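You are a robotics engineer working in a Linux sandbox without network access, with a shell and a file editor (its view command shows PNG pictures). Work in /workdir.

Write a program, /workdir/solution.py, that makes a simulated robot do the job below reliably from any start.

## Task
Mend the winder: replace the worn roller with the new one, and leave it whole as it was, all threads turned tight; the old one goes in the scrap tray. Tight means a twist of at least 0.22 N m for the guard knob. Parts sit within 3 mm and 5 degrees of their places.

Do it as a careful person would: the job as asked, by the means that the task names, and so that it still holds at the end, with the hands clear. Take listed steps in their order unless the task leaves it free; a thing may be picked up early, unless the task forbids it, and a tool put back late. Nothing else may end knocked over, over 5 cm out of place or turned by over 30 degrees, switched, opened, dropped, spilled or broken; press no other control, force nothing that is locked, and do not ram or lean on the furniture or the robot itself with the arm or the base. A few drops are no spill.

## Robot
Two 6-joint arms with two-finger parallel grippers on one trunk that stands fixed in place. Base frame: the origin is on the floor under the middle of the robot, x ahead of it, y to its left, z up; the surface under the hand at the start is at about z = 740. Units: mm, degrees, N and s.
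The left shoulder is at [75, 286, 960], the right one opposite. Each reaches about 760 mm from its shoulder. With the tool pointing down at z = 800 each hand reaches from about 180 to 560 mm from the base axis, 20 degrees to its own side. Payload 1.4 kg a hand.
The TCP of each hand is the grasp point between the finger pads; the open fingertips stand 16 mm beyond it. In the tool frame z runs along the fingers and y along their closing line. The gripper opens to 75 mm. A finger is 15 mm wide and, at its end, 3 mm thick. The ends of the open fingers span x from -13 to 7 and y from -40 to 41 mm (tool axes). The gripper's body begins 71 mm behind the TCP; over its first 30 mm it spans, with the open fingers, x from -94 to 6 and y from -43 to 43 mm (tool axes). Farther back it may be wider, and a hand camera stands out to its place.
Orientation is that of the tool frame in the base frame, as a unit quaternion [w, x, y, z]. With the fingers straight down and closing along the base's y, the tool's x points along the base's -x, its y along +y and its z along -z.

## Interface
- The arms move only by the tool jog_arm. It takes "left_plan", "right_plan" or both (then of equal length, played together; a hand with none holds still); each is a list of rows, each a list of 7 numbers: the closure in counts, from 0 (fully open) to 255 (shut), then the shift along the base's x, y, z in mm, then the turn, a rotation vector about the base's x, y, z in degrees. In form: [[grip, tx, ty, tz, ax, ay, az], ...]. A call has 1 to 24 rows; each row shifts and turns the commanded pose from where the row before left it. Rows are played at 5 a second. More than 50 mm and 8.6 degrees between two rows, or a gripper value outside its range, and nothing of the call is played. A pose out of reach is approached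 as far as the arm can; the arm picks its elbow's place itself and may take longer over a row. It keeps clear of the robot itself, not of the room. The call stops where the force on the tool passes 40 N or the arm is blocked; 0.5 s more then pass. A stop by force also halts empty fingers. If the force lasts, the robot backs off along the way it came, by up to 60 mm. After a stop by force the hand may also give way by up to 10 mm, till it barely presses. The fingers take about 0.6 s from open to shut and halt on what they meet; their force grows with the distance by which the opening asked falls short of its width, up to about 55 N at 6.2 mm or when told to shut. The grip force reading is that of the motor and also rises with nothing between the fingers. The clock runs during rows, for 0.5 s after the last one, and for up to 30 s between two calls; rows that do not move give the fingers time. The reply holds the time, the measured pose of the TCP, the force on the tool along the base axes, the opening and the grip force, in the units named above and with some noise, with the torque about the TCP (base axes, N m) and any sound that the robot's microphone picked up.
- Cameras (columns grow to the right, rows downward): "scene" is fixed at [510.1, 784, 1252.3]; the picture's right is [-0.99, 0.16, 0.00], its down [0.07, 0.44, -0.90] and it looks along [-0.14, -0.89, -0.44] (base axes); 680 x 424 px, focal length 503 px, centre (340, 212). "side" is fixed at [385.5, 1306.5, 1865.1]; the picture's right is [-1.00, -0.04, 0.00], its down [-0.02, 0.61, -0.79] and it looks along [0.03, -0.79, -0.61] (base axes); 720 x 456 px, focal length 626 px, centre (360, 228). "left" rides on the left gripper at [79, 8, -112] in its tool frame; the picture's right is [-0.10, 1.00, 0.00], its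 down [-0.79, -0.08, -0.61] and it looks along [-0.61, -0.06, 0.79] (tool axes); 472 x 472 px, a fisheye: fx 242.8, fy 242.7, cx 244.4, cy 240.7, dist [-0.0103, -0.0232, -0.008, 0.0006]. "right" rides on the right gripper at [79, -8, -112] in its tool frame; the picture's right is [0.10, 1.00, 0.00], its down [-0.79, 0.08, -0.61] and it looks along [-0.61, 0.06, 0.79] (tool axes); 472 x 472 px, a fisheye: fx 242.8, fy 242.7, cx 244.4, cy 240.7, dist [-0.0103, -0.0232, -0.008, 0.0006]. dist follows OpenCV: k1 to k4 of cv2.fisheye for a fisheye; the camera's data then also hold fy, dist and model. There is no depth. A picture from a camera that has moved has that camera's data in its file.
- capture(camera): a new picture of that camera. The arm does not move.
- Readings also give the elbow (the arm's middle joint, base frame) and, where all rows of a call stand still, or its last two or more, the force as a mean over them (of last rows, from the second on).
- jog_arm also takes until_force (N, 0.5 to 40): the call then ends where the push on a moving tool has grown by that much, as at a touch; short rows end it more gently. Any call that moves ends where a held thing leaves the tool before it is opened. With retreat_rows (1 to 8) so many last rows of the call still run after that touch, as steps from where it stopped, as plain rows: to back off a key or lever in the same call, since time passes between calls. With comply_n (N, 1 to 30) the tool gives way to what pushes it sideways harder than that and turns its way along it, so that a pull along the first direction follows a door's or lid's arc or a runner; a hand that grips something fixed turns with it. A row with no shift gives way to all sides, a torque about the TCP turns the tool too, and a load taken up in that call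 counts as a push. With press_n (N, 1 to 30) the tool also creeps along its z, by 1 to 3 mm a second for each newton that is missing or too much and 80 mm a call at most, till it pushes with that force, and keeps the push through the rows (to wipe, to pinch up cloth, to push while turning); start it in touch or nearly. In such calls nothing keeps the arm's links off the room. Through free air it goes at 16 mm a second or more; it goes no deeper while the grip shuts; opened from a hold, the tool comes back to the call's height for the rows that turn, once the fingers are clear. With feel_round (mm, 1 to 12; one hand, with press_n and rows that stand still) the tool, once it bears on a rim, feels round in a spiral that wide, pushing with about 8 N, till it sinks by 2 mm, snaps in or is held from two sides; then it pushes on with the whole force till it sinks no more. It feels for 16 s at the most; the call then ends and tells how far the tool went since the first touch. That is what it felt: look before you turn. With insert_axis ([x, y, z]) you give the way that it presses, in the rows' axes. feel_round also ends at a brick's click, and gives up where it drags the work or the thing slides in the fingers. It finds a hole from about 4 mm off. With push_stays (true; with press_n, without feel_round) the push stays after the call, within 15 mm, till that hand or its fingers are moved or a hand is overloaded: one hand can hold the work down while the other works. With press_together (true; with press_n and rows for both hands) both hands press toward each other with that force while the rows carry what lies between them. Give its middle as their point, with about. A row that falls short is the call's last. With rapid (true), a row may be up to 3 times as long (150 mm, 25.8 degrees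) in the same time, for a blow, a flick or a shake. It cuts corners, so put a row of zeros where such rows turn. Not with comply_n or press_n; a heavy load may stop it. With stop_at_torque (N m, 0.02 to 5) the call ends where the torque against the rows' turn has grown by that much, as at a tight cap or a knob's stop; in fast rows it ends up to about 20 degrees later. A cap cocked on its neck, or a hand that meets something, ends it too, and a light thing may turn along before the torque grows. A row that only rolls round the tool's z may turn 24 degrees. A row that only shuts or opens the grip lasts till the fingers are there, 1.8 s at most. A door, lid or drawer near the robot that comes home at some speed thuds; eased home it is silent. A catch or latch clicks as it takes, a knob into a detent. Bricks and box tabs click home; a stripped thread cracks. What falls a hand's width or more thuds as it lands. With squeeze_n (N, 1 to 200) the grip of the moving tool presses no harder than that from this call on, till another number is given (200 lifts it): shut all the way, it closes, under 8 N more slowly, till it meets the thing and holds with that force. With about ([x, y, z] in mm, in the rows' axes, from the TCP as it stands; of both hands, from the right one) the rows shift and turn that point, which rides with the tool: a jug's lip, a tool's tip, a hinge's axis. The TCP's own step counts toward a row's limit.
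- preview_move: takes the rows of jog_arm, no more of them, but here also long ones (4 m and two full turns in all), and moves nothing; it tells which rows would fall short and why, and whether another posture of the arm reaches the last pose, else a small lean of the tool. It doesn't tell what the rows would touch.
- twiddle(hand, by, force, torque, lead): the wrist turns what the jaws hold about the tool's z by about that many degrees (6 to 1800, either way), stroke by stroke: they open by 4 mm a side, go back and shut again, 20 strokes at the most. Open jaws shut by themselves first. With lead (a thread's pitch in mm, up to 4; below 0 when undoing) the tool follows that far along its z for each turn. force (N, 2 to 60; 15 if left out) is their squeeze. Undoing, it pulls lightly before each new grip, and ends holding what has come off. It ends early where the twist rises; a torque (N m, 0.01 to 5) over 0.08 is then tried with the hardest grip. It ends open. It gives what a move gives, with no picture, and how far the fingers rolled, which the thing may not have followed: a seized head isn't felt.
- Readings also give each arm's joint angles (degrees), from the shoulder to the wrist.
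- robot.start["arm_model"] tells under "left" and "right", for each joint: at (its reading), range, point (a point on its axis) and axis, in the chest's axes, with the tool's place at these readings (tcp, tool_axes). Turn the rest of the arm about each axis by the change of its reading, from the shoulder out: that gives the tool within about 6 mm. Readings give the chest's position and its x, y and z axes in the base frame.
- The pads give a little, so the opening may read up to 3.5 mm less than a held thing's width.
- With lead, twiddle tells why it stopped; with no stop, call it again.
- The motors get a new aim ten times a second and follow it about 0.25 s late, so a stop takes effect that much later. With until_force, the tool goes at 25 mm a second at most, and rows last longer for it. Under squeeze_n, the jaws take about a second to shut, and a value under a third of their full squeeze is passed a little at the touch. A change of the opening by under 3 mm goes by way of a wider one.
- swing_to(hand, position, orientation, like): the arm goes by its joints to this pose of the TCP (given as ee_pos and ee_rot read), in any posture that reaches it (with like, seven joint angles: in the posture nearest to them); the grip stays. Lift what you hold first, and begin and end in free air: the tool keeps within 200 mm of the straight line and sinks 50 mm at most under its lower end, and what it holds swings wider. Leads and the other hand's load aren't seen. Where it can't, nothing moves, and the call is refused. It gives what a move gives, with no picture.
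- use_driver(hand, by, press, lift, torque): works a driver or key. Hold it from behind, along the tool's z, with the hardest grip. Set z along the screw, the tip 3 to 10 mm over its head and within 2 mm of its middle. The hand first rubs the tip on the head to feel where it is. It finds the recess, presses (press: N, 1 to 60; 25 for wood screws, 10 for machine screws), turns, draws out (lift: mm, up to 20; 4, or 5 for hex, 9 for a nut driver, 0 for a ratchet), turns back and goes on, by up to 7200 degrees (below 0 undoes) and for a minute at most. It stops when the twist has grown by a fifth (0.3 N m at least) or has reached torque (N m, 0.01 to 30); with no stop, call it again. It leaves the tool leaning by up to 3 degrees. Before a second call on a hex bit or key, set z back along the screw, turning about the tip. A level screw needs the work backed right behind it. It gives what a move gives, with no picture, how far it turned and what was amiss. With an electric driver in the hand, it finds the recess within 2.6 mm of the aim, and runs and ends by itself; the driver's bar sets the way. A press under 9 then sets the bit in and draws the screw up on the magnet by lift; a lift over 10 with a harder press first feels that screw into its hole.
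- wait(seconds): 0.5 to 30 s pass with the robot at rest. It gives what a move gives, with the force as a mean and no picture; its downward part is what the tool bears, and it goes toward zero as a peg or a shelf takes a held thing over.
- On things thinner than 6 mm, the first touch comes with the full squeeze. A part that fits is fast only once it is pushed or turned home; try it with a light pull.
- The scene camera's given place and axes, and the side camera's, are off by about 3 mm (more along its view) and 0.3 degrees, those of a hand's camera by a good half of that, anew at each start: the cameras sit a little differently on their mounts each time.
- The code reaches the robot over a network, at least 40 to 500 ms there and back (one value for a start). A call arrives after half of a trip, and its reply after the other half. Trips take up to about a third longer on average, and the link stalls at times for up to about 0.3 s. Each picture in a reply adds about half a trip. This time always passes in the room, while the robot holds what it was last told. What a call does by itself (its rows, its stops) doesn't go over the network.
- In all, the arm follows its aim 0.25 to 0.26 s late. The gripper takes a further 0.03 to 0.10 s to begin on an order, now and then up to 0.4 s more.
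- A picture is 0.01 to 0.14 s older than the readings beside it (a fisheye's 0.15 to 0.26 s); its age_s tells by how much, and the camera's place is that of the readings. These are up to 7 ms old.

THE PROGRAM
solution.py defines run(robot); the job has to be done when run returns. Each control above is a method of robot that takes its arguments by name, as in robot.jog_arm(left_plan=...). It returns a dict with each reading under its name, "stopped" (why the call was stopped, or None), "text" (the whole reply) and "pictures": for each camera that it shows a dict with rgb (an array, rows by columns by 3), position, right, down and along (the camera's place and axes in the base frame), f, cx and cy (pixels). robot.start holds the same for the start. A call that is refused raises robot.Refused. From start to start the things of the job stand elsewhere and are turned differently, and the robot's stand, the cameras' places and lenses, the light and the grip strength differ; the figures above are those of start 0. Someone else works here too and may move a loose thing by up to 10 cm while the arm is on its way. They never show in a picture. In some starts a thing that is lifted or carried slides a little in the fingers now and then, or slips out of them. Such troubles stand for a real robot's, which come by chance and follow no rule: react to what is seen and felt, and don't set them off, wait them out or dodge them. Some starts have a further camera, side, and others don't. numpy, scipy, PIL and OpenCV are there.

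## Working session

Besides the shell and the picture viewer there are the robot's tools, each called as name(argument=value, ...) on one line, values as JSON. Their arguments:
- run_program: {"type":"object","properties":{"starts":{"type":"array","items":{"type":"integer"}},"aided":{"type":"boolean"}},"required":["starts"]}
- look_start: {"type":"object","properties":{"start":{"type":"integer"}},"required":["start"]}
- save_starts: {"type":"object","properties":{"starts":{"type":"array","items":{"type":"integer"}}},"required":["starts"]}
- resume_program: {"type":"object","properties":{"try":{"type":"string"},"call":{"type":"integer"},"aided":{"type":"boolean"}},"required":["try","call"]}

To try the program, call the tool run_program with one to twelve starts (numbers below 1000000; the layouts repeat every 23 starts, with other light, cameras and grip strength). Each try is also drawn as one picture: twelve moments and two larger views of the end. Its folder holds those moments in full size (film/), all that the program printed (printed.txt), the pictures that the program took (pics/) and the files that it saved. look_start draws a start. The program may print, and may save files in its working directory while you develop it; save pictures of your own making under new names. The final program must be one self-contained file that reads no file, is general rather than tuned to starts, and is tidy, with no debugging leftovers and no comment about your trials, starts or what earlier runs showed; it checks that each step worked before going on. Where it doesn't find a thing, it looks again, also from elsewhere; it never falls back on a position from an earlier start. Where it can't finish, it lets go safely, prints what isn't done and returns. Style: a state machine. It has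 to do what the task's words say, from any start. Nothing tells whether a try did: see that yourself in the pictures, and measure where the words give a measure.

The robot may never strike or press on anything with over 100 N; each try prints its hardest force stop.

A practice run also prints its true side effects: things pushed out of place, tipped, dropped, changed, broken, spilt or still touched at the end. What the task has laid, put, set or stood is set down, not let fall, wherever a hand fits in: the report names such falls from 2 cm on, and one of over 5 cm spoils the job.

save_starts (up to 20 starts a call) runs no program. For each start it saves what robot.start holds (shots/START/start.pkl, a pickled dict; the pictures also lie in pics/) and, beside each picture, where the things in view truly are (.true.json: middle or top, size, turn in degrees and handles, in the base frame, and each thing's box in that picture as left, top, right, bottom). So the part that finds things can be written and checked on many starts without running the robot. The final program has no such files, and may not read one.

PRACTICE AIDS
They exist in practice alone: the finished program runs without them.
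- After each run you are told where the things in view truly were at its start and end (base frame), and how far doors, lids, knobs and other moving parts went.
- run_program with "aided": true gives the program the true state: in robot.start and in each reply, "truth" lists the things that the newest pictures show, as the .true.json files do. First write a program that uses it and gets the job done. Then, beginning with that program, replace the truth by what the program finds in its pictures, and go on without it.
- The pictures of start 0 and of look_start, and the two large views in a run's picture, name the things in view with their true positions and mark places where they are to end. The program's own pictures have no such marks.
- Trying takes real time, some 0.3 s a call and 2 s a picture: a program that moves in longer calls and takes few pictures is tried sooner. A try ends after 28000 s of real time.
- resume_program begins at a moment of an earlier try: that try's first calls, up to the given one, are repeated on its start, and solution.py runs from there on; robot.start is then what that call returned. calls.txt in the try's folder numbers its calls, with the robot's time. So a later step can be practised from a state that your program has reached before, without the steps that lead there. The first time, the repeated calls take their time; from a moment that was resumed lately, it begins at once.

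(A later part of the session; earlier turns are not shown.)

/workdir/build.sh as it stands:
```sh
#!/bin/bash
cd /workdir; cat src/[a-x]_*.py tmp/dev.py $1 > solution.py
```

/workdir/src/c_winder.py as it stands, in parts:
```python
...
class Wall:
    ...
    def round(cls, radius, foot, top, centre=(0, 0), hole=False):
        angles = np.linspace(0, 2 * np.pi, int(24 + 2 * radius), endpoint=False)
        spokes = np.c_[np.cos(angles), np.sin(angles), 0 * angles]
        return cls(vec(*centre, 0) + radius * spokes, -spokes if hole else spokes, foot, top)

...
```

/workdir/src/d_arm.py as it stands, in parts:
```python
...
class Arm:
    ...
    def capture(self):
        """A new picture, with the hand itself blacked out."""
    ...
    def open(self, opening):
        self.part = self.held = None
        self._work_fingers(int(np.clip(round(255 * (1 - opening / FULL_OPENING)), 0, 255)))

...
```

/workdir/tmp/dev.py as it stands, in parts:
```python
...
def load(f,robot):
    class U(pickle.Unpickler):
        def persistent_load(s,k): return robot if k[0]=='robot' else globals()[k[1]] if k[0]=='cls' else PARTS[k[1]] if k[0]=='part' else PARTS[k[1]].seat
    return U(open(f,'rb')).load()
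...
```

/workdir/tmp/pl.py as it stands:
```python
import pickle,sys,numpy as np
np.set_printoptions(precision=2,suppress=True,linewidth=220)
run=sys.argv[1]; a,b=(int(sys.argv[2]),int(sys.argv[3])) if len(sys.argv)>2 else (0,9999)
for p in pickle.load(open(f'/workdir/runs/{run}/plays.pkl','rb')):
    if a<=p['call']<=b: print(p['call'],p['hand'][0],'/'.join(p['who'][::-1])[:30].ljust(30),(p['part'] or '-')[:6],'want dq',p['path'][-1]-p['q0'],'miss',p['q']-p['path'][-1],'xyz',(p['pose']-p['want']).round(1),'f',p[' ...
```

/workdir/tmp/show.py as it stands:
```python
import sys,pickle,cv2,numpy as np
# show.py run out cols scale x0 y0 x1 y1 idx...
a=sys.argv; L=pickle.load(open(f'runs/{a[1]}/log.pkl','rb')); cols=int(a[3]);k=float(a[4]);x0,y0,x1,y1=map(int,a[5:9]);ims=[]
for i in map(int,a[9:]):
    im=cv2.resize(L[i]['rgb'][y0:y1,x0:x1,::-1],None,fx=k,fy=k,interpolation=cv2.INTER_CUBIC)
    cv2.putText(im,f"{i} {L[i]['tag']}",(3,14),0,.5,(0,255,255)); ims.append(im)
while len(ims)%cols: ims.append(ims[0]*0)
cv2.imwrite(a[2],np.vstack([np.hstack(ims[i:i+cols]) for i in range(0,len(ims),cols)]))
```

run_program(starts=[1,2,3,4,6,8,9,11,14,16,21,22], aided=true)

```text
start 1: the program ran to its end; ended at 856 s after 415 calls; force stops 0; side effects: none; picture: runs/018_start1/film.png
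truly, at the start (base frame, mm): roller middle [412.0, -441.0, 752.0], turned -65.0 degrees; idler wheel middle [508.0, -100.0, 795.0], turned -90.0 degrees; spacer collar middle [463.0, -100.0, 814.0], turned -90.0 degrees; roller guard middle [485.0, -122.0, 833.0], turned -90.0 degrees; guard knob middle [485.0, -155.0, 838.0], turned -90.0 degrees; worn roller middle [463.0, -100.0, 795.0], turned -90.0 degrees; scrap tray top [485.0, 190.0, 744.0], turned 0.0 degrees; scrap tray middle [485.0, 190.0, 754.0], turned 0.0 degrees; leaflet middle [689.0, -157.0, 873.0], turned -84.0 degrees
truly, at the end (base frame, mm): roller middle [462.0, -100.0, 795.0], turned -65.0 degrees; idler wheel middle [508.0, -100.0, 795.0], turned -90.0 degrees; spacer collar middle [462.0, -99.0, 814.0], turned -89.0 degrees; spacer collar middle [508.0, -100.0, 814.0], turned -90.0 degrees; roller guard middle [486.0, -122.0, 833.0], turned -90.0 degrees; guard knob middle [485.0, -155.0, 838.0], turned -48.0 degrees; worn roller middle [484.0, 190.0, 756.0], turned -90.0 degrees; scrap tray top [485.0, 190.0, 744.0], turned 0.0 degrees; leaflet middle [689.0, -157.0, 873.0], turned -84.0 degrees; scrap tray middle [485.0, 190.0, 754.0], turned 0.0 degrees
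 0.13 -0.48  0.49]
   in 6 -59 0.1
  pic 69 call 386 r n 106 d 0.8 at [  1.8 -54.7 109.8] 119
   back [-1.84 -0.31  2.15 -0.09 -0.11  0.59]
   in 7 -60 0.06
   back [-2.04 -1.15  1.75  0.1  -0.02  0.72]
   in 8 -60 0.12
   back [-1.25 -0.95  2.32  0.18 -0.21  0.61]
   in 9 -60 0.05
   back [-1.43 -0.92  2.13 -0.1  -0.07  0.69]
   in 10 -60 0.07
  pic 70 call 404 r n 106 d 0.6 at [  0.4 -54.9 109.6] 120
   back [-0.37 -0.13  2.43  0.21 -0.24  0.42]
   in 11 -60 0.23
   back [-1.34 -1.24  1.15  0.13 -0.03  0.73]
   STOP 410 stopped in row 13 (right hand): the held thing left the tool; the commanded pose is now the measured one
   TEXT 410 ["right joints allow a turn about the tool's z of: [130.0, -110.0]", 'stopped in row 13 (right hand): the held thing left the tool; the commanded pose is now the measured one']
tighten_knob: the right arm was stopped: stopped in row 13 (right hand): the held thing left the tool; the commanded pose is now the measured one
Not done.
END call 415 t 856.2

start 2: the program ran to its end; ended at 263 s after 109 calls; force stops 0; side effects: guard knob on the floor; picture: runs/018_start2/film.png
truly, at the start (base frame, mm): roller middle [378.0, -388.0, 752.0], turned 96.0 degrees; idler wheel middle [458.0, -100.0, 795.0], turned -90.0 degrees; roller guard middle [435.0, -122.0, 833.0], turned -90.0 degrees; guard knob middle [435.0, -155.0, 838.0], turned -90.0 degrees; worn roller middle [413.0, -100.0, 795.0], turned -90.0 degrees; scrap tray top [435.0, 190.0, 744.0], turned 0.0 degrees; scrap tray middle [435.0, 190.0, 754.0], turned 0.0 degrees
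truly, at the end (base frame, mm): roller middle [378.0, -388.0, 752.0], turned 96.0 degrees; idler wheel middle [458.0, -100.0, 795.0], turned -90.0 degrees; spacer collar middle [413.0, -100.0, 814.0], turned -90.0 degrees; roller guard middle [435.0, -122.0, 833.0], turned -90.0 degrees; guard knob middle [255.0, -515.0, 17.0], turned 74.0 degrees; worn roller middle [413.0, -100.0, 795.0], turned -90.0 degrees; scrap tray top [435.0, 190.0, 744.0], turned 0.0 degrees; scrap tray middle [435.0, 190.0, 754.0], turned 0.0 degrees
-0.56 -0.5 ]
   pull 0.5 [2.1, -2.2, -4.8]
   back [ 3.64 -0.6   2.19  0.05 -0.61 -0.45]
   pull 0.4 [-0.5, -1.0, -4.6]
  pic 9 call 92 r n 114 d 0.2 at [ -4.4 -54.4 109.8] -59
   back [ 4.44 -0.58  2.18  0.13 -0.5  -0.59]
   pull 7.9 [1.3, 0.2, -0.4]
  pic 10 call 101 r n 180 d 0.7 at [ -86.1 -109.9  123.4] 0
   hold guard knob 0.97 [ 0.44 -0.17  0.86 -0.02 -0.05 -0.  ]
  pic 11 call 103 r n 94 d 1.9 at [-133.3 -199.8   51.7] -15
   hold guard knob 0.97 [ 0.39 -0.12  0.94 -0.02  0.15 -0.  ]
   STOP 104 stopped in row 8 (right hand): the held thing left the tool; the commanded pose is now the measured one
   TEXT 104 ["right joints allow a turn about the tool's z of: [110.0, -140.0]", 'heard: thud, thud', 'stopped in row 8 (right hand): the held thing left the tool; the commanded pose is now the measured one']
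take_off_knob: the right arm was stopped: stopped in row 8 (right hand): the held thing left the tool; the commanded pose is now the measured one
Not done.
END call 109 t 262.7

start 3: the program ran to its end; ended at 783 s after 377 calls; force stops 0; side effects: none; picture: runs/018_start3/film.png
truly, at the start (base frame, mm): roller middle [480.0, -476.0, 752.0], turned 67.0 degrees; idler wheel middle [458.0, -150.0, 795.0], turned -90.0 degrees; spacer collar middle [413.0, -150.0, 814.0], turned -90.0 degrees; spacer collar middle [458.0, -150.0, 814.0], turned -90.0 degrees; roller guard middle [435.0, -172.0, 833.0], turned -90.0 degrees; guard knob middle [435.0, -205.0, 838.0], turned -90.0 degrees; worn roller middle [413.0, -150.0, 795.0], turned -90.0 degrees; scrap tray top [435.0, 140.0, 744.0], turned 0.0 degrees; scrap tray middle [435.0, 140.0, 754.0], turned 0.0 degrees; leaflet middle [692.0, -244.0, 873.0], turned -81.0 degrees
truly, at the end (base frame, mm): roller middle [412.0, -150.0, 795.0], turned 66.0 degrees; idler wheel middle [457.0, -150.0, 795.0], turned -90.0 degrees; spacer collar middle [412.0, -150.0, 814.0], turned 24.0 degrees; spacer collar middle [457.0, -150.0, 814.0], turned -90.0 degrees; roller guard middle [436.0, -171.0, 833.0], turned -90.0 degrees; guard knob middle [435.0, -205.0, 838.0], turned -45.0 degrees; worn roller middle [435.0, 144.0, 756.0], turned -11.0 degrees; scrap tray top [435.0, 140.0, 744.0], turned 0.0 degrees; scrap tray middle [435.0, 140.0, 754.0], turned 0.0 degrees; leaflet middle [692.0, -244.0, 873.0], turned -81.0 degrees
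.32 -0.15  0.72]
   in 3 -59 0.07
   back [-1.85 -0.54  1.16 -0.07 -0.02  0.37]
   in 4 -59 0.05
   back [-1.75 -0.7   1.37 -0.16  0.04  0.38]
   in 5 -60 0.08
   back [-0.39 -0.38  1.77 -0.02 -0.09  0.61]
   in 6 -59 0.06
  pic 71 call 348 r n 150 d 0.4 at [ -0.6 -54.5 109.7] 120
   back [ 0.6  -0.47  2.3  -0.19 -0.14  0.46]
   in 7 -60 0.05
   back [-0.71 -0.05  1.22  0.13  0.11  0.42]
   in 8 -59 0.05
   back [-0.59  0.71  1.78 -0.09 -0.14  0.36]
   in 9 -59 0.08
   back [ 0.08 -0.35  1.8  -0.05 -0.    0.53]
   in 10 -59 0.11
  pic 72 call 365 r n 151 d 0.5 at [  1.7 -54.3 110.8] 120
   back [-1.7  -0.7   1.15  0.09  0.03  0.44]
   in 11 -57 0.37
   back [-0.53  0.55  3.41 -0.02 -0.29  0.44]
   twist 48.9 [0.04, -0.08, 0.47] [-5.4, -2.5, -0.8]
   twist 45.9 [0.05, 0.13, 0.62] [-4.8, -1.7, 0.7]
STATE withdraw call 373 t 776.1 lag [0.55 1.56 1.12 0.84 1.09 0.71] sag [ 0.01 -0.19 -0.47  0.3   0.08  0.11]
  pic 73 call 377 r n 178 d 3.6 at [-110.6  -62.2  176.3] 1
END call 377 t 783.1

start 4: the program ran to its end; ended at 239 s after 99 calls; force stops 0; side effects: none; picture: runs/018_start4/film.png
truly, at the start (base frame, mm): roller middle [583.0, -31.0, 752.0], turned 155.0 degrees; idler wheel middle [508.0, -100.0, 795.0], turned -90.0 degrees; spacer collar middle [463.0, -100.0, 814.0], turned -90.0 degrees; spacer collar middle [508.0, -100.0, 814.0], turned -90.0 degrees; roller guard middle [485.0, -122.0, 833.0], turned -90.0 degrees; guard knob middle [485.0, -155.0, 838.0], turned -90.0 degrees; worn roller middle [463.0, -100.0, 795.0], turned -90.0 degrees; scrap tray top [485.0, 190.0, 744.0], turned 0.0 degrees; scrap tray middle [485.0, 190.0, 754.0], turned 0.0 degrees
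truly, at the end (base frame, mm): roller middle [583.0, -31.0, 752.0], turned 155.0 degrees; idler wheel middle [508.0, -100.0, 795.0], turned -90.0 degrees; spacer collar middle [463.0, -100.0, 814.0], turned -90.0 degrees; spacer collar middle [508.0, -100.0, 814.0], turned -90.0 degrees; roller guard middle [485.0, -122.0, 833.0], turned -91.0 degrees; guard knob middle [458.0, -239.0, 757.0], turned 100.0 degrees; worn roller middle [463.0, -100.0, 795.0], turned -90.0 degrees; scrap tray top [485.0, 190.0, 744.0], turned 0.0 degrees; scrap tray middle [485.0, 190.0, 754.0], turned 0.0 degrees; leaflet middle [802.0, -2.0, 873.0], turned -74.0 degrees

   back [ 0.41 -0.31  1.04 -0.24 -0.08 -0.67]
   pull 0.1 [-1.1, -0.2, -2.6]
   back [ 0.12  0.91 -0.18 -0.17 -0.02 -0.73]
   pull 0.1 [-0.9, 0.8, -2.2]
   back [ 0.    0.15  0.51 -0.33 -0.07 -0.87]
   pull 0.1 [0.3, -0.5, -3.4]
  pic 8 call 57 r n 60 d 0.7 at [  0.9 -56.  110.9] -59
   back [-0.93  0.96  1.14 -0.08  0.01 -0.56]
   pull 0.2 [-1.6, -0.2, -2.7]
   back [ 0.61  0.4  -0.89 -0.33 -0.08 -0.69]
   pull 0.1 [-1.5, -0.1, -2.2]
   back [-0.86  1.45  1.04 -0.22 -0.01 -0.67]
   pull 0.1 [-0.8, 0.7, -3.1]
   back [ 0.28  0.6   0.41 -0.34 -0.02 -0.57]
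   pull 0.2 [-0.8, 0.7, -2.6]
  pic 9 call 78 r n 59 d 0.4 at [ -1.5 -55.9 112.1] -59
   back [ 1.46  0.93 -0.1  -0.28  0.1  -0.6 ]
   pull -0.0 [2.3, 0.6, -1.4]
   back [ 0.1   0.05 -0.88 -0.32  0.16 -0.73]
   pull 0.1 [-0.6, 0.7, -2.2]
   back [ 0.23  1.09  0.72 -0.33  0.18 -0.53]
   pull 2.8 [3.4, 1.1, -0.4]
   back [ 2.14  2.01  0.97 -0.03  0.   -0.76]
take_off_knob: the fingers have missed the knob
Not done.
END call 99 t 239.2

start 6: the program ran to its end; ended at 711 s after 389 calls; force stops 0; side effects: none; picture: runs/018_start6/film.png
truly, at the start (base frame, mm): roller middle [354.0, -427.0, 752.0], turned -75.0 degrees; idler wheel middle [508.0, -150.0, 795.0], turned -90.0 degrees; spacer collar middle [463.0, -150.0, 814.0], turned -90.0 degrees; spacer collar middle [508.0, -150.0, 814.0], turned -90.0 degrees; roller guard middle [485.0, -172.0, 833.0], turned -90.0 degrees; guard knob middle [485.0, -205.0, 838.0], turned -90.0 degrees; worn roller middle [463.0, -150.0, 795.0], turned -90.0 degrees; scrap tray top [485.0, 140.0, 744.0], turned 0.0 degrees; scrap tray middle [485.0, 140.0, 754.0], turned 0.0 degrees
truly, at the end (base frame, mm): roller middle [462.0, -150.0, 795.0], turned -86.0 degrees; idler wheel middle [508.0, -150.0, 795.0], turned -90.0 degrees; spacer collar middle [462.0, -150.0, 814.0], turned -90.0 degrees; spacer collar middle [508.0, -150.0, 814.0], turned -90.0 degrees; roller guard middle [486.0, -173.0, 833.0], turned -90.0 degrees; guard knob middle [358.0, -222.0, 753.0], turned -162.0 degrees; worn roller middle [486.0, 140.0, 756.0], turned -30.0 degrees; scrap tray top [485.0, 140.0, 744.0], turned 0.0 degrees; scrap tray middle [485.0, 140.0, 754.0], turned 0.0 degrees; leaflet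 middle [768.0, -212.0, 873.0], turned -93.0 degrees
  over False [  3.53 -54.73  95.94]
   on [  3.91 -56.76  93.66]
   turned [ -0.67 -61.36  93.46]
   pull 10.0 [2.3, 0.2, 0.7]
  pic 65 call 349 r n 194 d 0.7 at [  3.2 -53.5 116.2] 30
   over True [ -0.8  -55.03  95.96]
   on [  6.43 -55.43  93.83]
   turned [ -0.65 -65.27  90.56]
   pull 8.7 [3.8, 0.4, 0.3]
  pic 66 call 356 r n 194 d 0.4 at [  5.8 -52.6 116.5] 30
   over True [  0.03 -53.77  96.47]
   on [  8.1  -53.47  93.89]
   turned [  0.47 -66.46  89.63]
   pull 8.2 [3.1, -0.1, 0.7]
  pic 67 call 363 r n 194 d 0.6 at [  5.6 -54.5 118. ] 30
   over False [  1.98 -56.04  96.79]
   on [  7.79 -56.51  93.57]
   turned [ -2.53 -65.61  89.43]
   pull 8.5 [3.2, 1.0, 0.4]
fit_knob: the knob's thread does not catch
  pic 68 call 379 r n 116 d 1.3 at [  4.4 -66.3 130.1] -59
   hold guard knob 0.47 [ 0.15  0.    0.38  0.    0.16 -0.  ]
  pic 69 call 383 r n 86 d 2.3 at [-131.1  -70.3   51.3] -60
   hold guard knob 0.56 [-0.39 -0.16  0.78 -0.02 -0.39  0.  ]
Not done.
END call 389 t 710.6

start 8: the program ran to its end; ended at 362 s after 169 calls; force stops 0; side effects: none; picture: runs/018_start8/film.png
truly, at the start (base frame, mm): roller middle [266.0, 12.0, 752.0], turned -24.0 degrees; idler wheel middle [408.0, -50.0, 795.0], turned -90.0 degrees; spacer collar middle [363.0, -50.0, 814.0], turned -90.0 degrees; spacer collar middle [408.0, -50.0, 814.0], turned -90.0 degrees; roller guard middle [385.0, -72.0, 833.0], turned -90.0 degrees; guard knob middle [385.0, -105.0, 838.0], turned -90.0 degrees; worn roller middle [363.0, -50.0, 795.0], turned -90.0 degrees; scrap tray top [385.0, 240.0, 744.0], turned 0.0 degrees; scrap tray middle [385.0, 240.0, 754.0], turned 0.0 degrees
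truly, at the end (base frame, mm): roller middle [266.0, 12.0, 752.0], turned -24.0 degrees; idler wheel middle [408.0, -50.0, 795.0], turned -90.0 degrees; spacer collar middle [348.0, 13.0, 787.0], turned 26.0 degrees; spacer collar middle [408.0, -50.0, 814.0], turned -90.0 degrees; roller guard middle [253.0, -131.0, 752.0], turned -90.0 degrees; guard knob middle [249.0, -252.0, 753.0], turned -64.0 degrees; worn roller middle [254.0, 112.0, 752.0], turned -31.0 degrees; scrap tray top [385.0, 240.0, 744.0], turned 0.0 degrees; scrap tray middle [385.0, 240.0, 754.0], turned 0.0 degrees
rasp worn roller 0.68 [-0.01  0.51 -0.   -0.   -0.   -0.  ] lean 0 yaw -0.0 gap 43.8
  pic 26 call 145 r n 173 d 0.3 at [-25.3  -1.8 124.5] 0
   hold worn roller 0.86 [-0.91 -0.01  2.25 -0.    0.77  0.  ]
  pic 27 call 146 r n 173 d 0.1 at [-25.3  -1.7 124.5] 0
   hold worn roller 0.88 [-0.86  0.01  2.2  -0.    0.73  0.  ]
  pic 28 call 149 r n 59 d 1.1 at [-131.3  168.1   51.8] 61
   hold worn roller 0.72 [-0.97 -0.09  2.33 -0.    0.6   0.  ]
STATE scrap_worn_roller call 155 t 334.7 lag [0.58 1.77 1.1  1.2  0.99 0.99] sag [ 0.11  0.22 -0.22 -0.31 -0.03  0.11]
  pic 29 call 161 l n 94 d 4.5 at [-142.6  173.3   62.2] 0
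  pic 30 call 163 l n 104 d 3.6 at [-132.8  161.2   62.7] 0
   TEXT 164 ["left hand out of reach, approached as far as the arm can: row 5 (row 5: the arm would meet the robot's body; short by 6.0 mm and 0.0 degrees)", "left joints allow a turn about the tool's z of: [100.0, -70.0]"]
scrap_worn_roller: the left arm was stopped: out of reach
Not done.
END call 169 t 361.5

start 9: the program ran to its end; ended at 539 s after 256 calls; force stops 0; side effects: none; picture: runs/018_start9/film.png
truly, at the start (base frame, mm): roller middle [431.0, -280.0, 752.0], turned 74.0 degrees; idler wheel middle [457.0, 0.0, 795.0], turned -90.0 degrees; spacer collar middle [413.0, 0.0, 814.0], turned -90.0 degrees; spacer collar middle [458.0, 0.0, 814.0], turned -90.0 degrees; roller guard middle [435.0, -22.0, 833.0], turned -90.0 degrees; guard knob middle [435.0, -55.0, 838.0], turned -90.0 degrees; worn roller middle [413.0, 0.0, 795.0], turned -90.0 degrees; scrap tray top [435.0, 290.0, 744.0], turned 0.0 degrees; scrap tray middle [435.0, 290.0, 754.0], turned 0.0 degrees
truly, at the end (base frame, mm): roller middle [412.0, 0.0, 795.0], turned 74.0 degrees; idler wheel middle [457.0, 0.0, 795.0], turned -90.0 degrees; spacer collar middle [395.0, 61.0, 787.0], turned -89.0 degrees; spacer collar middle [458.0, 0.0, 814.0], turned -90.0 degrees; roller guard middle [308.0, -68.0, 752.0], turned -90.0 degrees; guard knob middle [299.0, -203.0, 753.0], turned -62.0 degrees; worn roller middle [429.0, 290.0, 756.0], turned -15.0 degrees; scrap tray top [435.0, 290.0, 744.0], turned 0.0 degrees; scrap tray middle [435.0, 290.0, 754.0], turned 0.0 degrees
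  1.73 -0.06  1.23  0.01]
  pic 40 call 217 r n 92 d 2.6 at [-24.7  -0.1 123.2] 0
   hold new roller 0.97 [-0.16  0.07  1.26 -0.08  1.71  0.01]
  pic 41 call 219 r n 100 d 0.2 at [-27.   -0.6 108.7] 0
   over False [-23.37   0.12  87.64]
   in [-22.58   0.09  74.42] [-0.4, -0.7, -0.3]
   down [-23.03  -0.14  42.75] [-1.4, -0.3, -0.3]
STATE fit_collar call 233 t 499.2 lag [0.41 1.59 1.29 1.08 0.89 0.89] sag [-0.13  0.17 -0.96  0.21 -0.02 -0.19]
  pic 42 call 238 r n 96 d 0.7 at [-40.9  60.5 105.9] 0
  pic 43 call 240 r n 164 d 2.1 at [-111.9  -58.5  178.3] 0
  pic 44 call 242 r n 92 d 3.5 at [-28.1  67.9 105.7] 0
  pic 45 call 244 r n 167 d 3.0 at [-111.6  -56.9  176.3] 0
  pic 46 call 246 r n 100 d 2.8 at [-28.6  66.2 104.8] 0
  pic 47 call 248 r n 176 d 2.5 at [-111.9  -57.2  177. ] 0
  pic 48 call 250 r n 92 d 2.3 at [-28.6  67.5 106.4] 0
  pic 49 call 252 r n 175 d 1.7 at [-109.8  -59.2  175.2] 0
fit_collar: the collar does not stay where it was seen
Not done.
END call 256 t 539.2

start 11: the program ran to its end; ended at 430 s after 176 calls; force stops 0; side effects: none; picture: runs/018_start11/film.png
truly, at the start (base frame, mm): roller middle [572.0, -385.0, 752.0], turned -8.0 degrees; idler wheel middle [508.0, -50.0, 795.0], turned -90.0 degrees; roller guard middle [485.0, -72.0, 833.0], turned -90.0 degrees; guard knob middle [485.0, -105.0, 838.0], turned -90.0 degrees; worn roller middle [463.0, -50.0, 795.0], turned -90.0 degrees; scrap tray top [485.0, 240.0, 744.0], turned 0.0 degrees; scrap tray middle [485.0, 240.0, 754.0], turned 0.0 degrees
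truly, at the end (base frame, mm): roller middle [572.0, -385.0, 752.0], turned -8.0 degrees; idler wheel middle [508.0, -50.0, 795.0], turned -90.0 degrees; spacer collar middle [453.0, 15.0, 787.0], turned -90.0 degrees; spacer collar middle [508.0, -50.0, 814.0], turned -90.0 degrees; roller guard middle [358.0, -117.0, 752.0], turned -90.0 degrees; guard knob middle [352.0, -251.0, 753.0], turned -53.0 degrees; worn roller middle [354.0, 29.0, 752.0], turned -97.0 degrees; scrap tray top [485.0, 240.0, 744.0], turned 0.0 degrees; scrap tray middle [485.0, 240.0, 754.0], turned 0.0 degrees; leaflet middle [767.0, -16.0, 873.0], turned -109.0 degrees
  0.04 -0.08 -0.19  0.09  0.04]
  pic 23 call 149 r n 159 d 0.7 at [-21.9   0.1 107.9] 0
  pic 24 call 151 r n 132 d 0.6 at [-23.2  -0.4  61.6] 0
  pic 25 call 156 r n 125 d 0.3 at [-22.9   1.4  64.3] 0
   grasp worn roller 0.46 [ 0.63 -0.3  -0.   -0.    0.   -0.  ] lean 10 yaw -0.0 gap 43.5
  pic 26 call 158 r n 165 d 0.4 at [-24.    1.3 124.4] 0
   hold worn roller 0.9 [-1.16 -0.21  1.96 -0.01  1.81  0.  ]
  pic 27 call 159 r n 166 d 0.1 at [-23.9   1.4 124.5] 0
   hold worn roller 0.86 [-1.18 -0.22  1.97 -0.01  1.75  0.  ]
  pic 28 call 162 r n 135 d 1.2 at [-133.6   79.    51.6] 0
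   hold worn roller 0.94 [-0.75 -0.28  1.23 -0.01  2.58  0.  ]
take_off_worn_roller: the worn roller does not go all the way down
  pic 29 call 168 r n 127 d 0.4 at [-134.    78.1  127.9] 0
   hold worn roller 0.56 [ 2.71 -0.38  2.42 -0.02 -3.24  0.  ]
  pic 30 call 170 r n 135 d 0.3 at [-128.5   80.2   55.6] 0
   hold worn roller 0.87 [-1.25 -0.06  6.88  0.01  6.24 -0.  ]
Not done.
END call 176 t 429.6

start 14: the program ran to its end; ended at 411 s after 200 calls; force stops 0; side effects: none; picture: runs/018_start14/film.png
truly, at the start (base frame, mm): roller middle [584.0, -85.0, 752.0], turned 28.0 degrees; idler wheel middle [508.0, -50.0, 795.0], turned -90.0 degrees; spacer collar middle [463.0, -50.0, 814.0], turned -90.0 degrees; roller guard middle [485.0, -72.0, 833.0], turned -90.0 degrees; guard knob middle [485.0, -105.0, 838.0], turned -90.0 degrees; worn roller middle [463.0, -50.0, 795.0], turned -90.0 degrees; scrap tray top [485.0, 240.0, 744.0], turned 0.0 degrees; scrap tray middle [485.0, 240.0, 754.0], turned 0.0 degrees
truly, at the end (base frame, mm): roller middle [584.0, -85.0, 752.0], turned 28.0 degrees; idler wheel middle [508.0, -50.0, 795.0], turned -90.0 degrees; spacer collar middle [453.0, 18.0, 787.0], turned -89.0 degrees; spacer collar middle [508.0, -50.0, 814.0], turned -90.0 degrees; roller guard middle [357.0, -118.0, 752.0], turned -90.0 degrees; guard knob middle [348.0, -248.0, 753.0], turned -54.0 degrees; worn roller middle [482.0, 242.0, 756.0], turned -15.0 degrees; scrap tray top [485.0, 240.0, 744.0], turned 0.0 degrees; scrap tray middle [485.0, 240.0, 754.0], turned 0.0 degrees
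  1.82  0.    2.13 -0.  ]
STATE scrap_worn_roller call 170 t 357.2 lag [0.49 1.65 0.84 0.87 0.97 1.  ] sag [-0.27 -0.76  1.11 -0.81  0.16 -0.29]
  pic 32 call 175 l n 120 d 3.3 at [-131.2   70.7   64.5] -1
  pic 33 call 177 l n 78 d 1.3 at [-131.1   66.9   21.3] 0
  pic 34 call 179 l n 81 d 0.5 at [-130.7   66.7   21.1] 0
   grasp worn roller 0.96 [ 0.17  0.58 -0.    0.    0.   -0.  ] lean 10 yaw -0.0 gap 43.0
  pic 35 call 183 l n 107 d 0.7 at [-132.4   68.7   44.4] 0
   hold worn roller 0.94 [ 0.24  0.   -0.26  0.    1.83 -0.  ]
  pic 36 call 185 l n 140 d 3.0 at [-90.6 302.3 174.4] 0
  pic 37 call 188 l n 101 d 1.6 at [ -2.9 290.1  54.4] 0
   hold worn roller 0.96 [ 0.35 -0.08  0.03  0.    2.87 -0.  ]
  pic 38 call 194 l n 139 d 0.5 at [-89.2 298.8 174.7] 0
STATE fit_new_roller call 195 t 404.9 lag [0.61 1.5  0.69 0.91 0.97 0.88] sag [-0.37 -0.64  0.99 -0.78  0.16 -0.39]
fit_new_roller: the right hand cannot get at [ 99. -34.  -0.] for the new roller
Not done.
END call 200 t 411.2

start 16: the program ran to its end; ended at 327 s after 146 calls; force stops 0; side effects: roller guard is still touched; picture: runs/018_start16/film.png
truly, at the start (base frame, mm): roller middle [334.0, -202.0, 752.0], turned -23.0 degrees; idler wheel middle [458.0, -50.0, 795.0], turned -90.0 degrees; spacer collar middle [413.0, -50.0, 814.0], turned -90.0 degrees; spacer collar middle [458.0, -50.0, 814.0], turned -90.0 degrees; roller guard middle [435.0, -72.0, 833.0], turned -90.0 degrees; guard knob middle [435.0, -105.0, 838.0], turned -90.0 degrees; worn roller middle [413.0, -50.0, 795.0], turned -90.0 degrees; scrap tray top [435.0, 240.0, 744.0], turned 0.0 degrees; scrap tray middle [435.0, 240.0, 754.0], turned 0.0 degrees
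truly, at the end (base frame, mm): roller middle [334.0, -202.0, 752.0], turned -23.0 degrees; idler wheel middle [458.0, -50.0, 795.0], turned -90.0 degrees; spacer collar middle [413.0, -50.0, 814.0], turned -90.0 degrees; spacer collar middle [458.0, -50.0, 814.0], turned -90.0 degrees; roller guard middle [311.0, 78.0, 754.0], turned -90.0 degrees; guard knob middle [299.0, -309.0, 753.0], turned 136.0 degrees; worn roller middle [413.0, -50.0, 795.0], turned -90.0 degrees; scrap tray top [435.0, 240.0, 744.0], turned 0.0 degrees; scrap tray middle [435.0, 240.0, 754.0], turned 0.0 degrees
e guard does not go all the way down
  pic 18 call 140 r n 109 d 0.6 at [-125.4   19.1  129.9] 0
   hold guard 0.88 [-0.28 -0.13  0.26  0.19 -0.48 -0.06]
  pic 19 call 142 r n 102 d 1.1 at [-132.7  155.5   58.4] 0
   hold guard 0.85 [-0.52 -0.16  0.53  0.16 -0.53  0.01]
TRACE , in g | File "solution.py", line 1177, in take_off_guard | File "solution.py", line 978, in lay_aside | File "solution.py", line 956, in set_down | File "solution.py", line 967, in lower | raise Trouble(f"the {arm.part.name} does not go all the way down") | <run_path>.Trouble: the guard does not go all the way down | File "solution.py", line 1334, in run | File "solution.py", line 1259, in run | File "solution.py", line 1245, in let_go | File "solution.py", line 978, in lay_aside | File "solution.py", line 956, in set_down | File "solution.py", line 967, in lower | raise Trouble(f"the {arm.part.name} does not go all the way down") | <run_path>.Trouble: the guard does not go all the way down
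END call 146 t 327.1

start 21: the program ran to its end; ended at 352 s after 170 calls; force stops 0; side effects: none; picture: runs/018_start21/film.png
truly, at the start (base frame, mm): roller middle [249.0, -155.0, 752.0], turned 25.0 degrees; idler wheel middle [408.0, -150.0, 795.0], turned -90.0 degrees; roller guard middle [385.0, -172.0, 833.0], turned -90.0 degrees; guard knob middle [385.0, -205.0, 838.0], turned -90.0 degrees; worn roller middle [363.0, -150.0, 795.0], turned -90.0 degrees; scrap tray top [385.0, 140.0, 744.0], turned 0.0 degrees; scrap tray middle [385.0, 140.0, 754.0], turned 0.0 degrees
truly, at the end (base frame, mm): roller middle [249.0, -155.0, 752.0], turned 25.0 degrees; idler wheel middle [408.0, -150.0, 795.0], turned -90.0 degrees; spacer collar middle [360.0, -120.0, 787.0], turned 31.0 degrees; spacer collar middle [408.0, -150.0, 814.0], turned -90.0 degrees; roller guard middle [256.0, -474.0, 752.0], turned -90.0 degrees; guard knob middle [246.0, -348.0, 753.0], turned -58.0 degrees; worn roller middle [259.0, 17.0, 752.0], turned -31.0 degrees; scrap tray top [385.0, 140.0, 744.0], turned 0.0 degrees; scrap tray middle [385.0, 140.0, 754.0], turned 0.0 degrees
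sp worn roller 0.54 [ 0.97 -0.68 -0.   -0.    0.   -0.  ] lean 0 yaw -0.0 gap 43.3
  pic 26 call 147 r n 172 d 0.2 at [-23.4   0.4 122.9] 0
   hold worn roller 0.88 [-0.73  0.24  1.95  0.01  0.61 -0.  ]
  pic 27 call 148 r n 164 d 0.1 at [-23.5   0.4 122.9] 0
   hold worn roller 0.88 [-0.75  0.23  1.96  0.01  0.54 -0.  ]
  pic 28 call 151 r n 63 d 1.0 at [-134.   171.8   53.5] 60
   hold worn roller 0.83 [-0.78  0.26  2.07  0.02  1.3  -0.  ]
STATE scrap_worn_roller call 157 t 326.9 lag [0.72 1.4  0.97 0.95 0.94 1.03] sag [-0.17  0.23 -0.05 -0.44  0.03 -0.02]
  pic 29 call 162 l n 110 d 6.8 at [-134.1  178.9   59.1] -1
  pic 30 call 164 l n 119 d 1.1 at [-125.9  166.9   64.5] 0
   TEXT 165 ["left hand out of reach, approached as far as the arm can: row 6 (row 6: the arm would meet the robot's body; short by 8.0 mm and 0.0 degrees)", "left joints allow a turn about the tool's z of: [100.0, -60.0]"]
scrap_worn_roller: the left arm was stopped: out of reach
Not done.
END call 170 t 352.3

start 22: the program ran to its end; ended at 404 s after 166 calls; force stops 0; side effects: none; picture: runs/018_start22/film.png
truly, at the start (base frame, mm): roller middle [297.0, -307.0, 752.0], turned 78.0 degrees; idler wheel middle [458.0, -150.0, 795.0], turned -90.0 degrees; roller guard middle [435.0, -172.0, 833.0], turned -90.0 degrees; guard knob middle [435.0, -205.0, 838.0], turned -90.0 degrees; worn roller middle [413.0, -150.0, 795.0], turned -90.0 degrees; scrap tray top [435.0, 140.0, 744.0], turned 0.0 degrees; scrap tray middle [435.0, 140.0, 754.0], turned 0.0 degrees; leaflet middle [659.0, -179.0, 873.0], turned -92.0 degrees
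truly, at the end (base frame, mm): roller middle [297.0, -307.0, 752.0], turned 78.0 degrees; idler wheel middle [458.0, -150.0, 795.0], turned -90.0 degrees; spacer collar middle [400.0, -91.0, 787.0], turned 28.0 degrees; spacer collar middle [458.0, -150.0, 814.0], turned -90.0 degrees; roller guard middle [306.0, -167.0, 752.0], turned -90.0 degrees; guard knob middle [301.0, -406.0, 753.0], turned -45.0 degrees; worn roller middle [305.0, -5.0, 762.0], turned 0.0 degrees; scrap tray top [435.0, 140.0, 744.0], turned 0.0 degrees; scrap tray middle [435.0, 140.0, 754.0], turned 0.0 degrees; leaflet middle [659.0, -179.0, 873.0], turned -92.0 degrees
] sag [-0.15 -0.36 -0.19  0.22 -0.01 -0.32]
  pic 23 call 138 r n 189 d 0.2 at [-23.1  -0.2 110.4] 0
  pic 24 call 140 r n 131 d 0.3 at [-22.2   0.3  64.3] 0
  pic 25 call 142 r n 135 d 0.2 at [-22.1   1.1  64.5] 0
   grasp worn roller 0.85 [ 0.29 -1.16 -0.   -0.    0.   -0.  ] lean 0 yaw -0.0 gap 43.7
  pic 26 call 146 r n 192 d 0.4 at [-23.5   0.7 125.7] 0
   hold worn roller 0.86 [-0.98  0.04  2.11  0.    0.06  0.  ]
  pic 27 call 147 r n 193 d 0.0 at [-23.5   0.6 125.7] 0
   hold worn roller 0.88 [-0.92  0.05  2.06  0.    0.05  0.  ]
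  pic 28 call 150 r n 63 d 0.9 at [-132.6  171.    56. ] 60
   hold worn roller 0.84 [-0.83 -0.01  2.17  0.01  1.79 -0.  ]
STATE scrap_worn_roller call 156 t 377.5 lag [0.7  1.34 0.85 0.93 0.88 0.84] sag [-0.15 -0.47 -0.04  0.26 -0.01 -0.28]
  pic 29 call 160 l n 171 d 5.3 at [-125.8  172.1   65.5] 0
  pic 30 call 162 l n 113 d 2.0 at [-135.3  162.    19.5] 0
scrap_worn_roller: the worn roller is not between the fingers
Not done.
END call 166 t 403.7
```

```bash
cd /workdir; python tmp/pl.py 018_start2 99 104 | cut -c1-210; python - <<'EOF'
import pickle
C=pickle.load(open('/workdir/runs/018_start2/calls.pkl','rb'))
for n,st,name,k,r in C:
    if 96<=n<=106: print(n,r['t'],name,len(k.get('right_plan',[])),r['right_ee_pos'],r['right_finger_gap'],r['right_grip_force'],r['right_ft_force'],k.get('squeeze_n'))
EOF
python tmp/show.py 018_start2 tmp/o.png 2 2 100 120 380 360 10 11; ls runs/018_start2/film runs/018_start2/pics | head -40
```

```text
99 r travel/swing/follow            guard  want dq [-13.03 -10.38  15.35  -2.45  -1.85 106.46] miss [ 0.21 -0.19  0.59 -0.27  0.12 -0.05] xyz [-2.2  0.2 -1.3] f [0.1, -1.0, -0.6]
100 r travel/swing/follow            guard  want dq [-0.21  1.38  1.41 -2.93 -0.12  0.05] miss [ 0.11  0.35  0.45  0.08  0.01 -0.04] xyz [-3.6 -0.4 -3.1] f [1.7, -0.5, -1.0]
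102 r travel/swing/follow            guard  want dq [-17.42  -2.79  23.5  -21.55   0.07  -2.3 ] miss [-0.02 -0.21  0.61 -0.13  0.05  0.19] xyz [-3.2  0.1 -0.7] f [-1.8, 0.5, -0.7]
96 235.6 jog_arm 6 [441.1, -148.6, 860.7] 32.7 26.2 [1.3, 0.2, -0.4] None
97 237.8 jog_arm 7 [442.9, -147.1, 872.9] 32.7 26.6 [0.2, 0.3, -0.2] None
98 239.7 jog_arm 5 [446.2, -145.3, 886.2] 32.7 26.4 [2.1, 0.6, 0.6] None
99 245.3 jog_arm 24 [351.0, -208.0, 880.8] 32.7 26.5 [0.1, -1.0, -0.6] None
100 247.0 jog_arm 5 [349.6, -208.6, 863.9] 32.7 26.5 [1.7, -0.5, -1.0] None
102 250.2 jog_arm 10 [300.6, -299.8, 791.8] 32.7 26.3 [-1.8, 0.5, -0.7] None
104 253.1 jog_arm 8 [296.8, -297.1, 761.3] 0.0 0.6 [0.6, -0.4, 0.6] None
105 254.1 swing_to 0 [296.7, -297.3, 761.3] 0.0 36.5 [-0.1, -0.8, 0.0] None
106 255.6 jog_arm 2 [296.7, -297.4, 761.3] 44.5 0.0 [0.0, -0.3, 1.3] None
runs/018_start2/film:
00_0s.png
01_19s.png
02_31s.png
03_56s.png
04_76s.png
05_101s.png
06_118s.png
07_142s.png
08_169s.png
09_202s.png
10_229s.png
11_263s.png

runs/018_start2/pics:
000_left.json
000_left.png
000_right.json
000_right.png
000_scene.json
000_scene.png
000_side.json
000_side.png
001_left.json
001_left.png
003_left.json
003_left.png
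006_right.json
006_right.png
007_right.json
007_right.png
011_right.json
011_right.png
013_right.json
013_right.png
018_right.json
018_right.png
055_right.json
055_right.png
087_right.json
```

View /workdir/runs/018_start2/film.png

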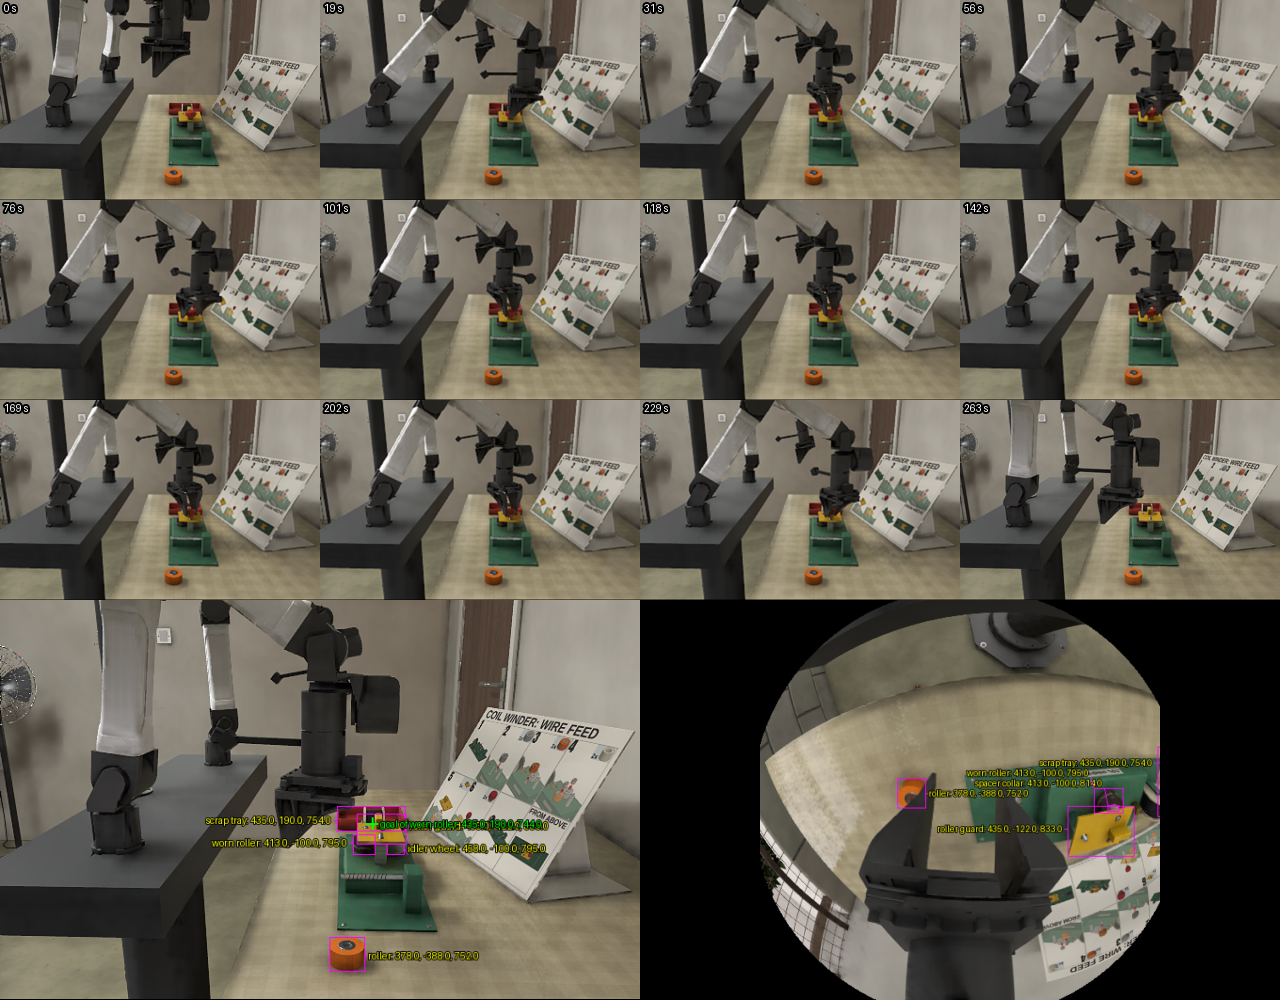

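```bash
cd /workdir && cat > tmp/x.py <<'EOF'
def run(robot):
    import pickle
    C=[c for c in pickle.load(open('/workdir/runs/018_start2/calls.pkl','rb')) if c[0]==104][0]
    rows=C[3]['right_plan']; print(np.round(rows,1))
    for i in range(0,8,2):
        r=robot.jog_arm(right_plan=rows[i:i+2]); print(r['t'],r['right_ee_pos'],r['right_finger_gap'],r['right_grip_force'],r['right_ft_force'],r['stopped'],[l for l in r['text'].split('\n') if 'heard' in l])
        p=robot.capture(camera='right'); print([(t['name'],t['centre'],t['tilt']) for t in p['truth'] if 'knob' in t['name']])
EOF
./build.sh tmp/x.py
```

```text
(no output)
```

resume_program(try="018_start2", call=103, aided=true)

```text
start 2: the program ran to its end; ended at 257 s after 8 calls; force stops 0; side effects: none; picture: runs/019_start2/film.png
truly, at the start (base frame, mm): roller middle [378.0, -388.0, 752.0], turned 96.0 degrees; idler wheel middle [458.0, -100.0, 795.0], turned -90.0 degrees; roller guard middle [435.0, -122.0, 833.0], turned -90.0 degrees; guard knob middle [435.0, -155.0, 838.0], turned -90.0 degrees; worn roller middle [413.0, -100.0, 795.0], turned -90.0 degrees; scrap tray top [435.0, 190.0, 744.0], turned 0.0 degrees; scrap tray middle [435.0, 190.0, 754.0], turned 0.0 degrees
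truly, at the end (base frame, mm): roller middle [378.0, -388.0, 752.0], turned 96.0 degrees; idler wheel middle [458.0, -100.0, 795.0], turned -90.0 degrees; spacer collar middle [413.0, -100.0, 814.0], turned -90.0 degrees; roller guard middle [435.0, -122.0, 833.0], turned -90.0 degrees; guard knob middle [278.0, -240.0, 753.0], turned 15.0 degrees; worn roller middle [413.0, -100.0, 795.0], turned -90.0 degrees; scrap tray top [435.0, 190.0, 744.0], turned 0.0 degrees; scrap tray middle [435.0, 190.0, 754.0], turned 0.0 degrees
[[255.   -9.6   0.9  -7.8  -0.4   1.6   0.2]
 [255.   -1.7   0.3  -5.1  -0.1   0.3   0.1]
 [255.    0.1  -0.3  -6.6  -0.5  -0.    0.2]
 [255.    0.2   0.2  -7.6  -0.1  -0.    0.1]
 [255.    0.1   0.2  -6.5  -0.1  -0.    0.1]
 [255.    0.1   0.6  -3.3   0.4  -0.   -0.1]
 [255.    0.    0.    0.   -0.   -0.    0. ]
 [255.    9.9  -1.1   8.6   0.5  -1.7  -0.5]]
251.7 [295.1, -297.2, 786.0] 33.0 0.1 [-0.1, -0.5, 0.7] None []
[('guard knob', [269.0, -270.0, 760.0], 139)]
253.0 [294.7, -297.3, 784.2] 1.1 0.1 [0.0, 0.0, 0.7] stopped in row 1 (right hand): the held thing left the tool; the commanded pose is now the measured one []
[('guard knob', [278.0, -240.0, 753.0], 180)]
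254.5 [297.3, -297.1, 780.8] 0.2 41.7 [-0.6, -1.0, 1.8] None []
[('guard knob', [278.0, -240.0, 753.0], 180)]
256.0 [298.2, -298.4, 781.5] 0.2 41.7 [-1.2, 0.4, -0.4] None []
[('guard knob', [278.0, -240.0, 753.0], 180)]
```

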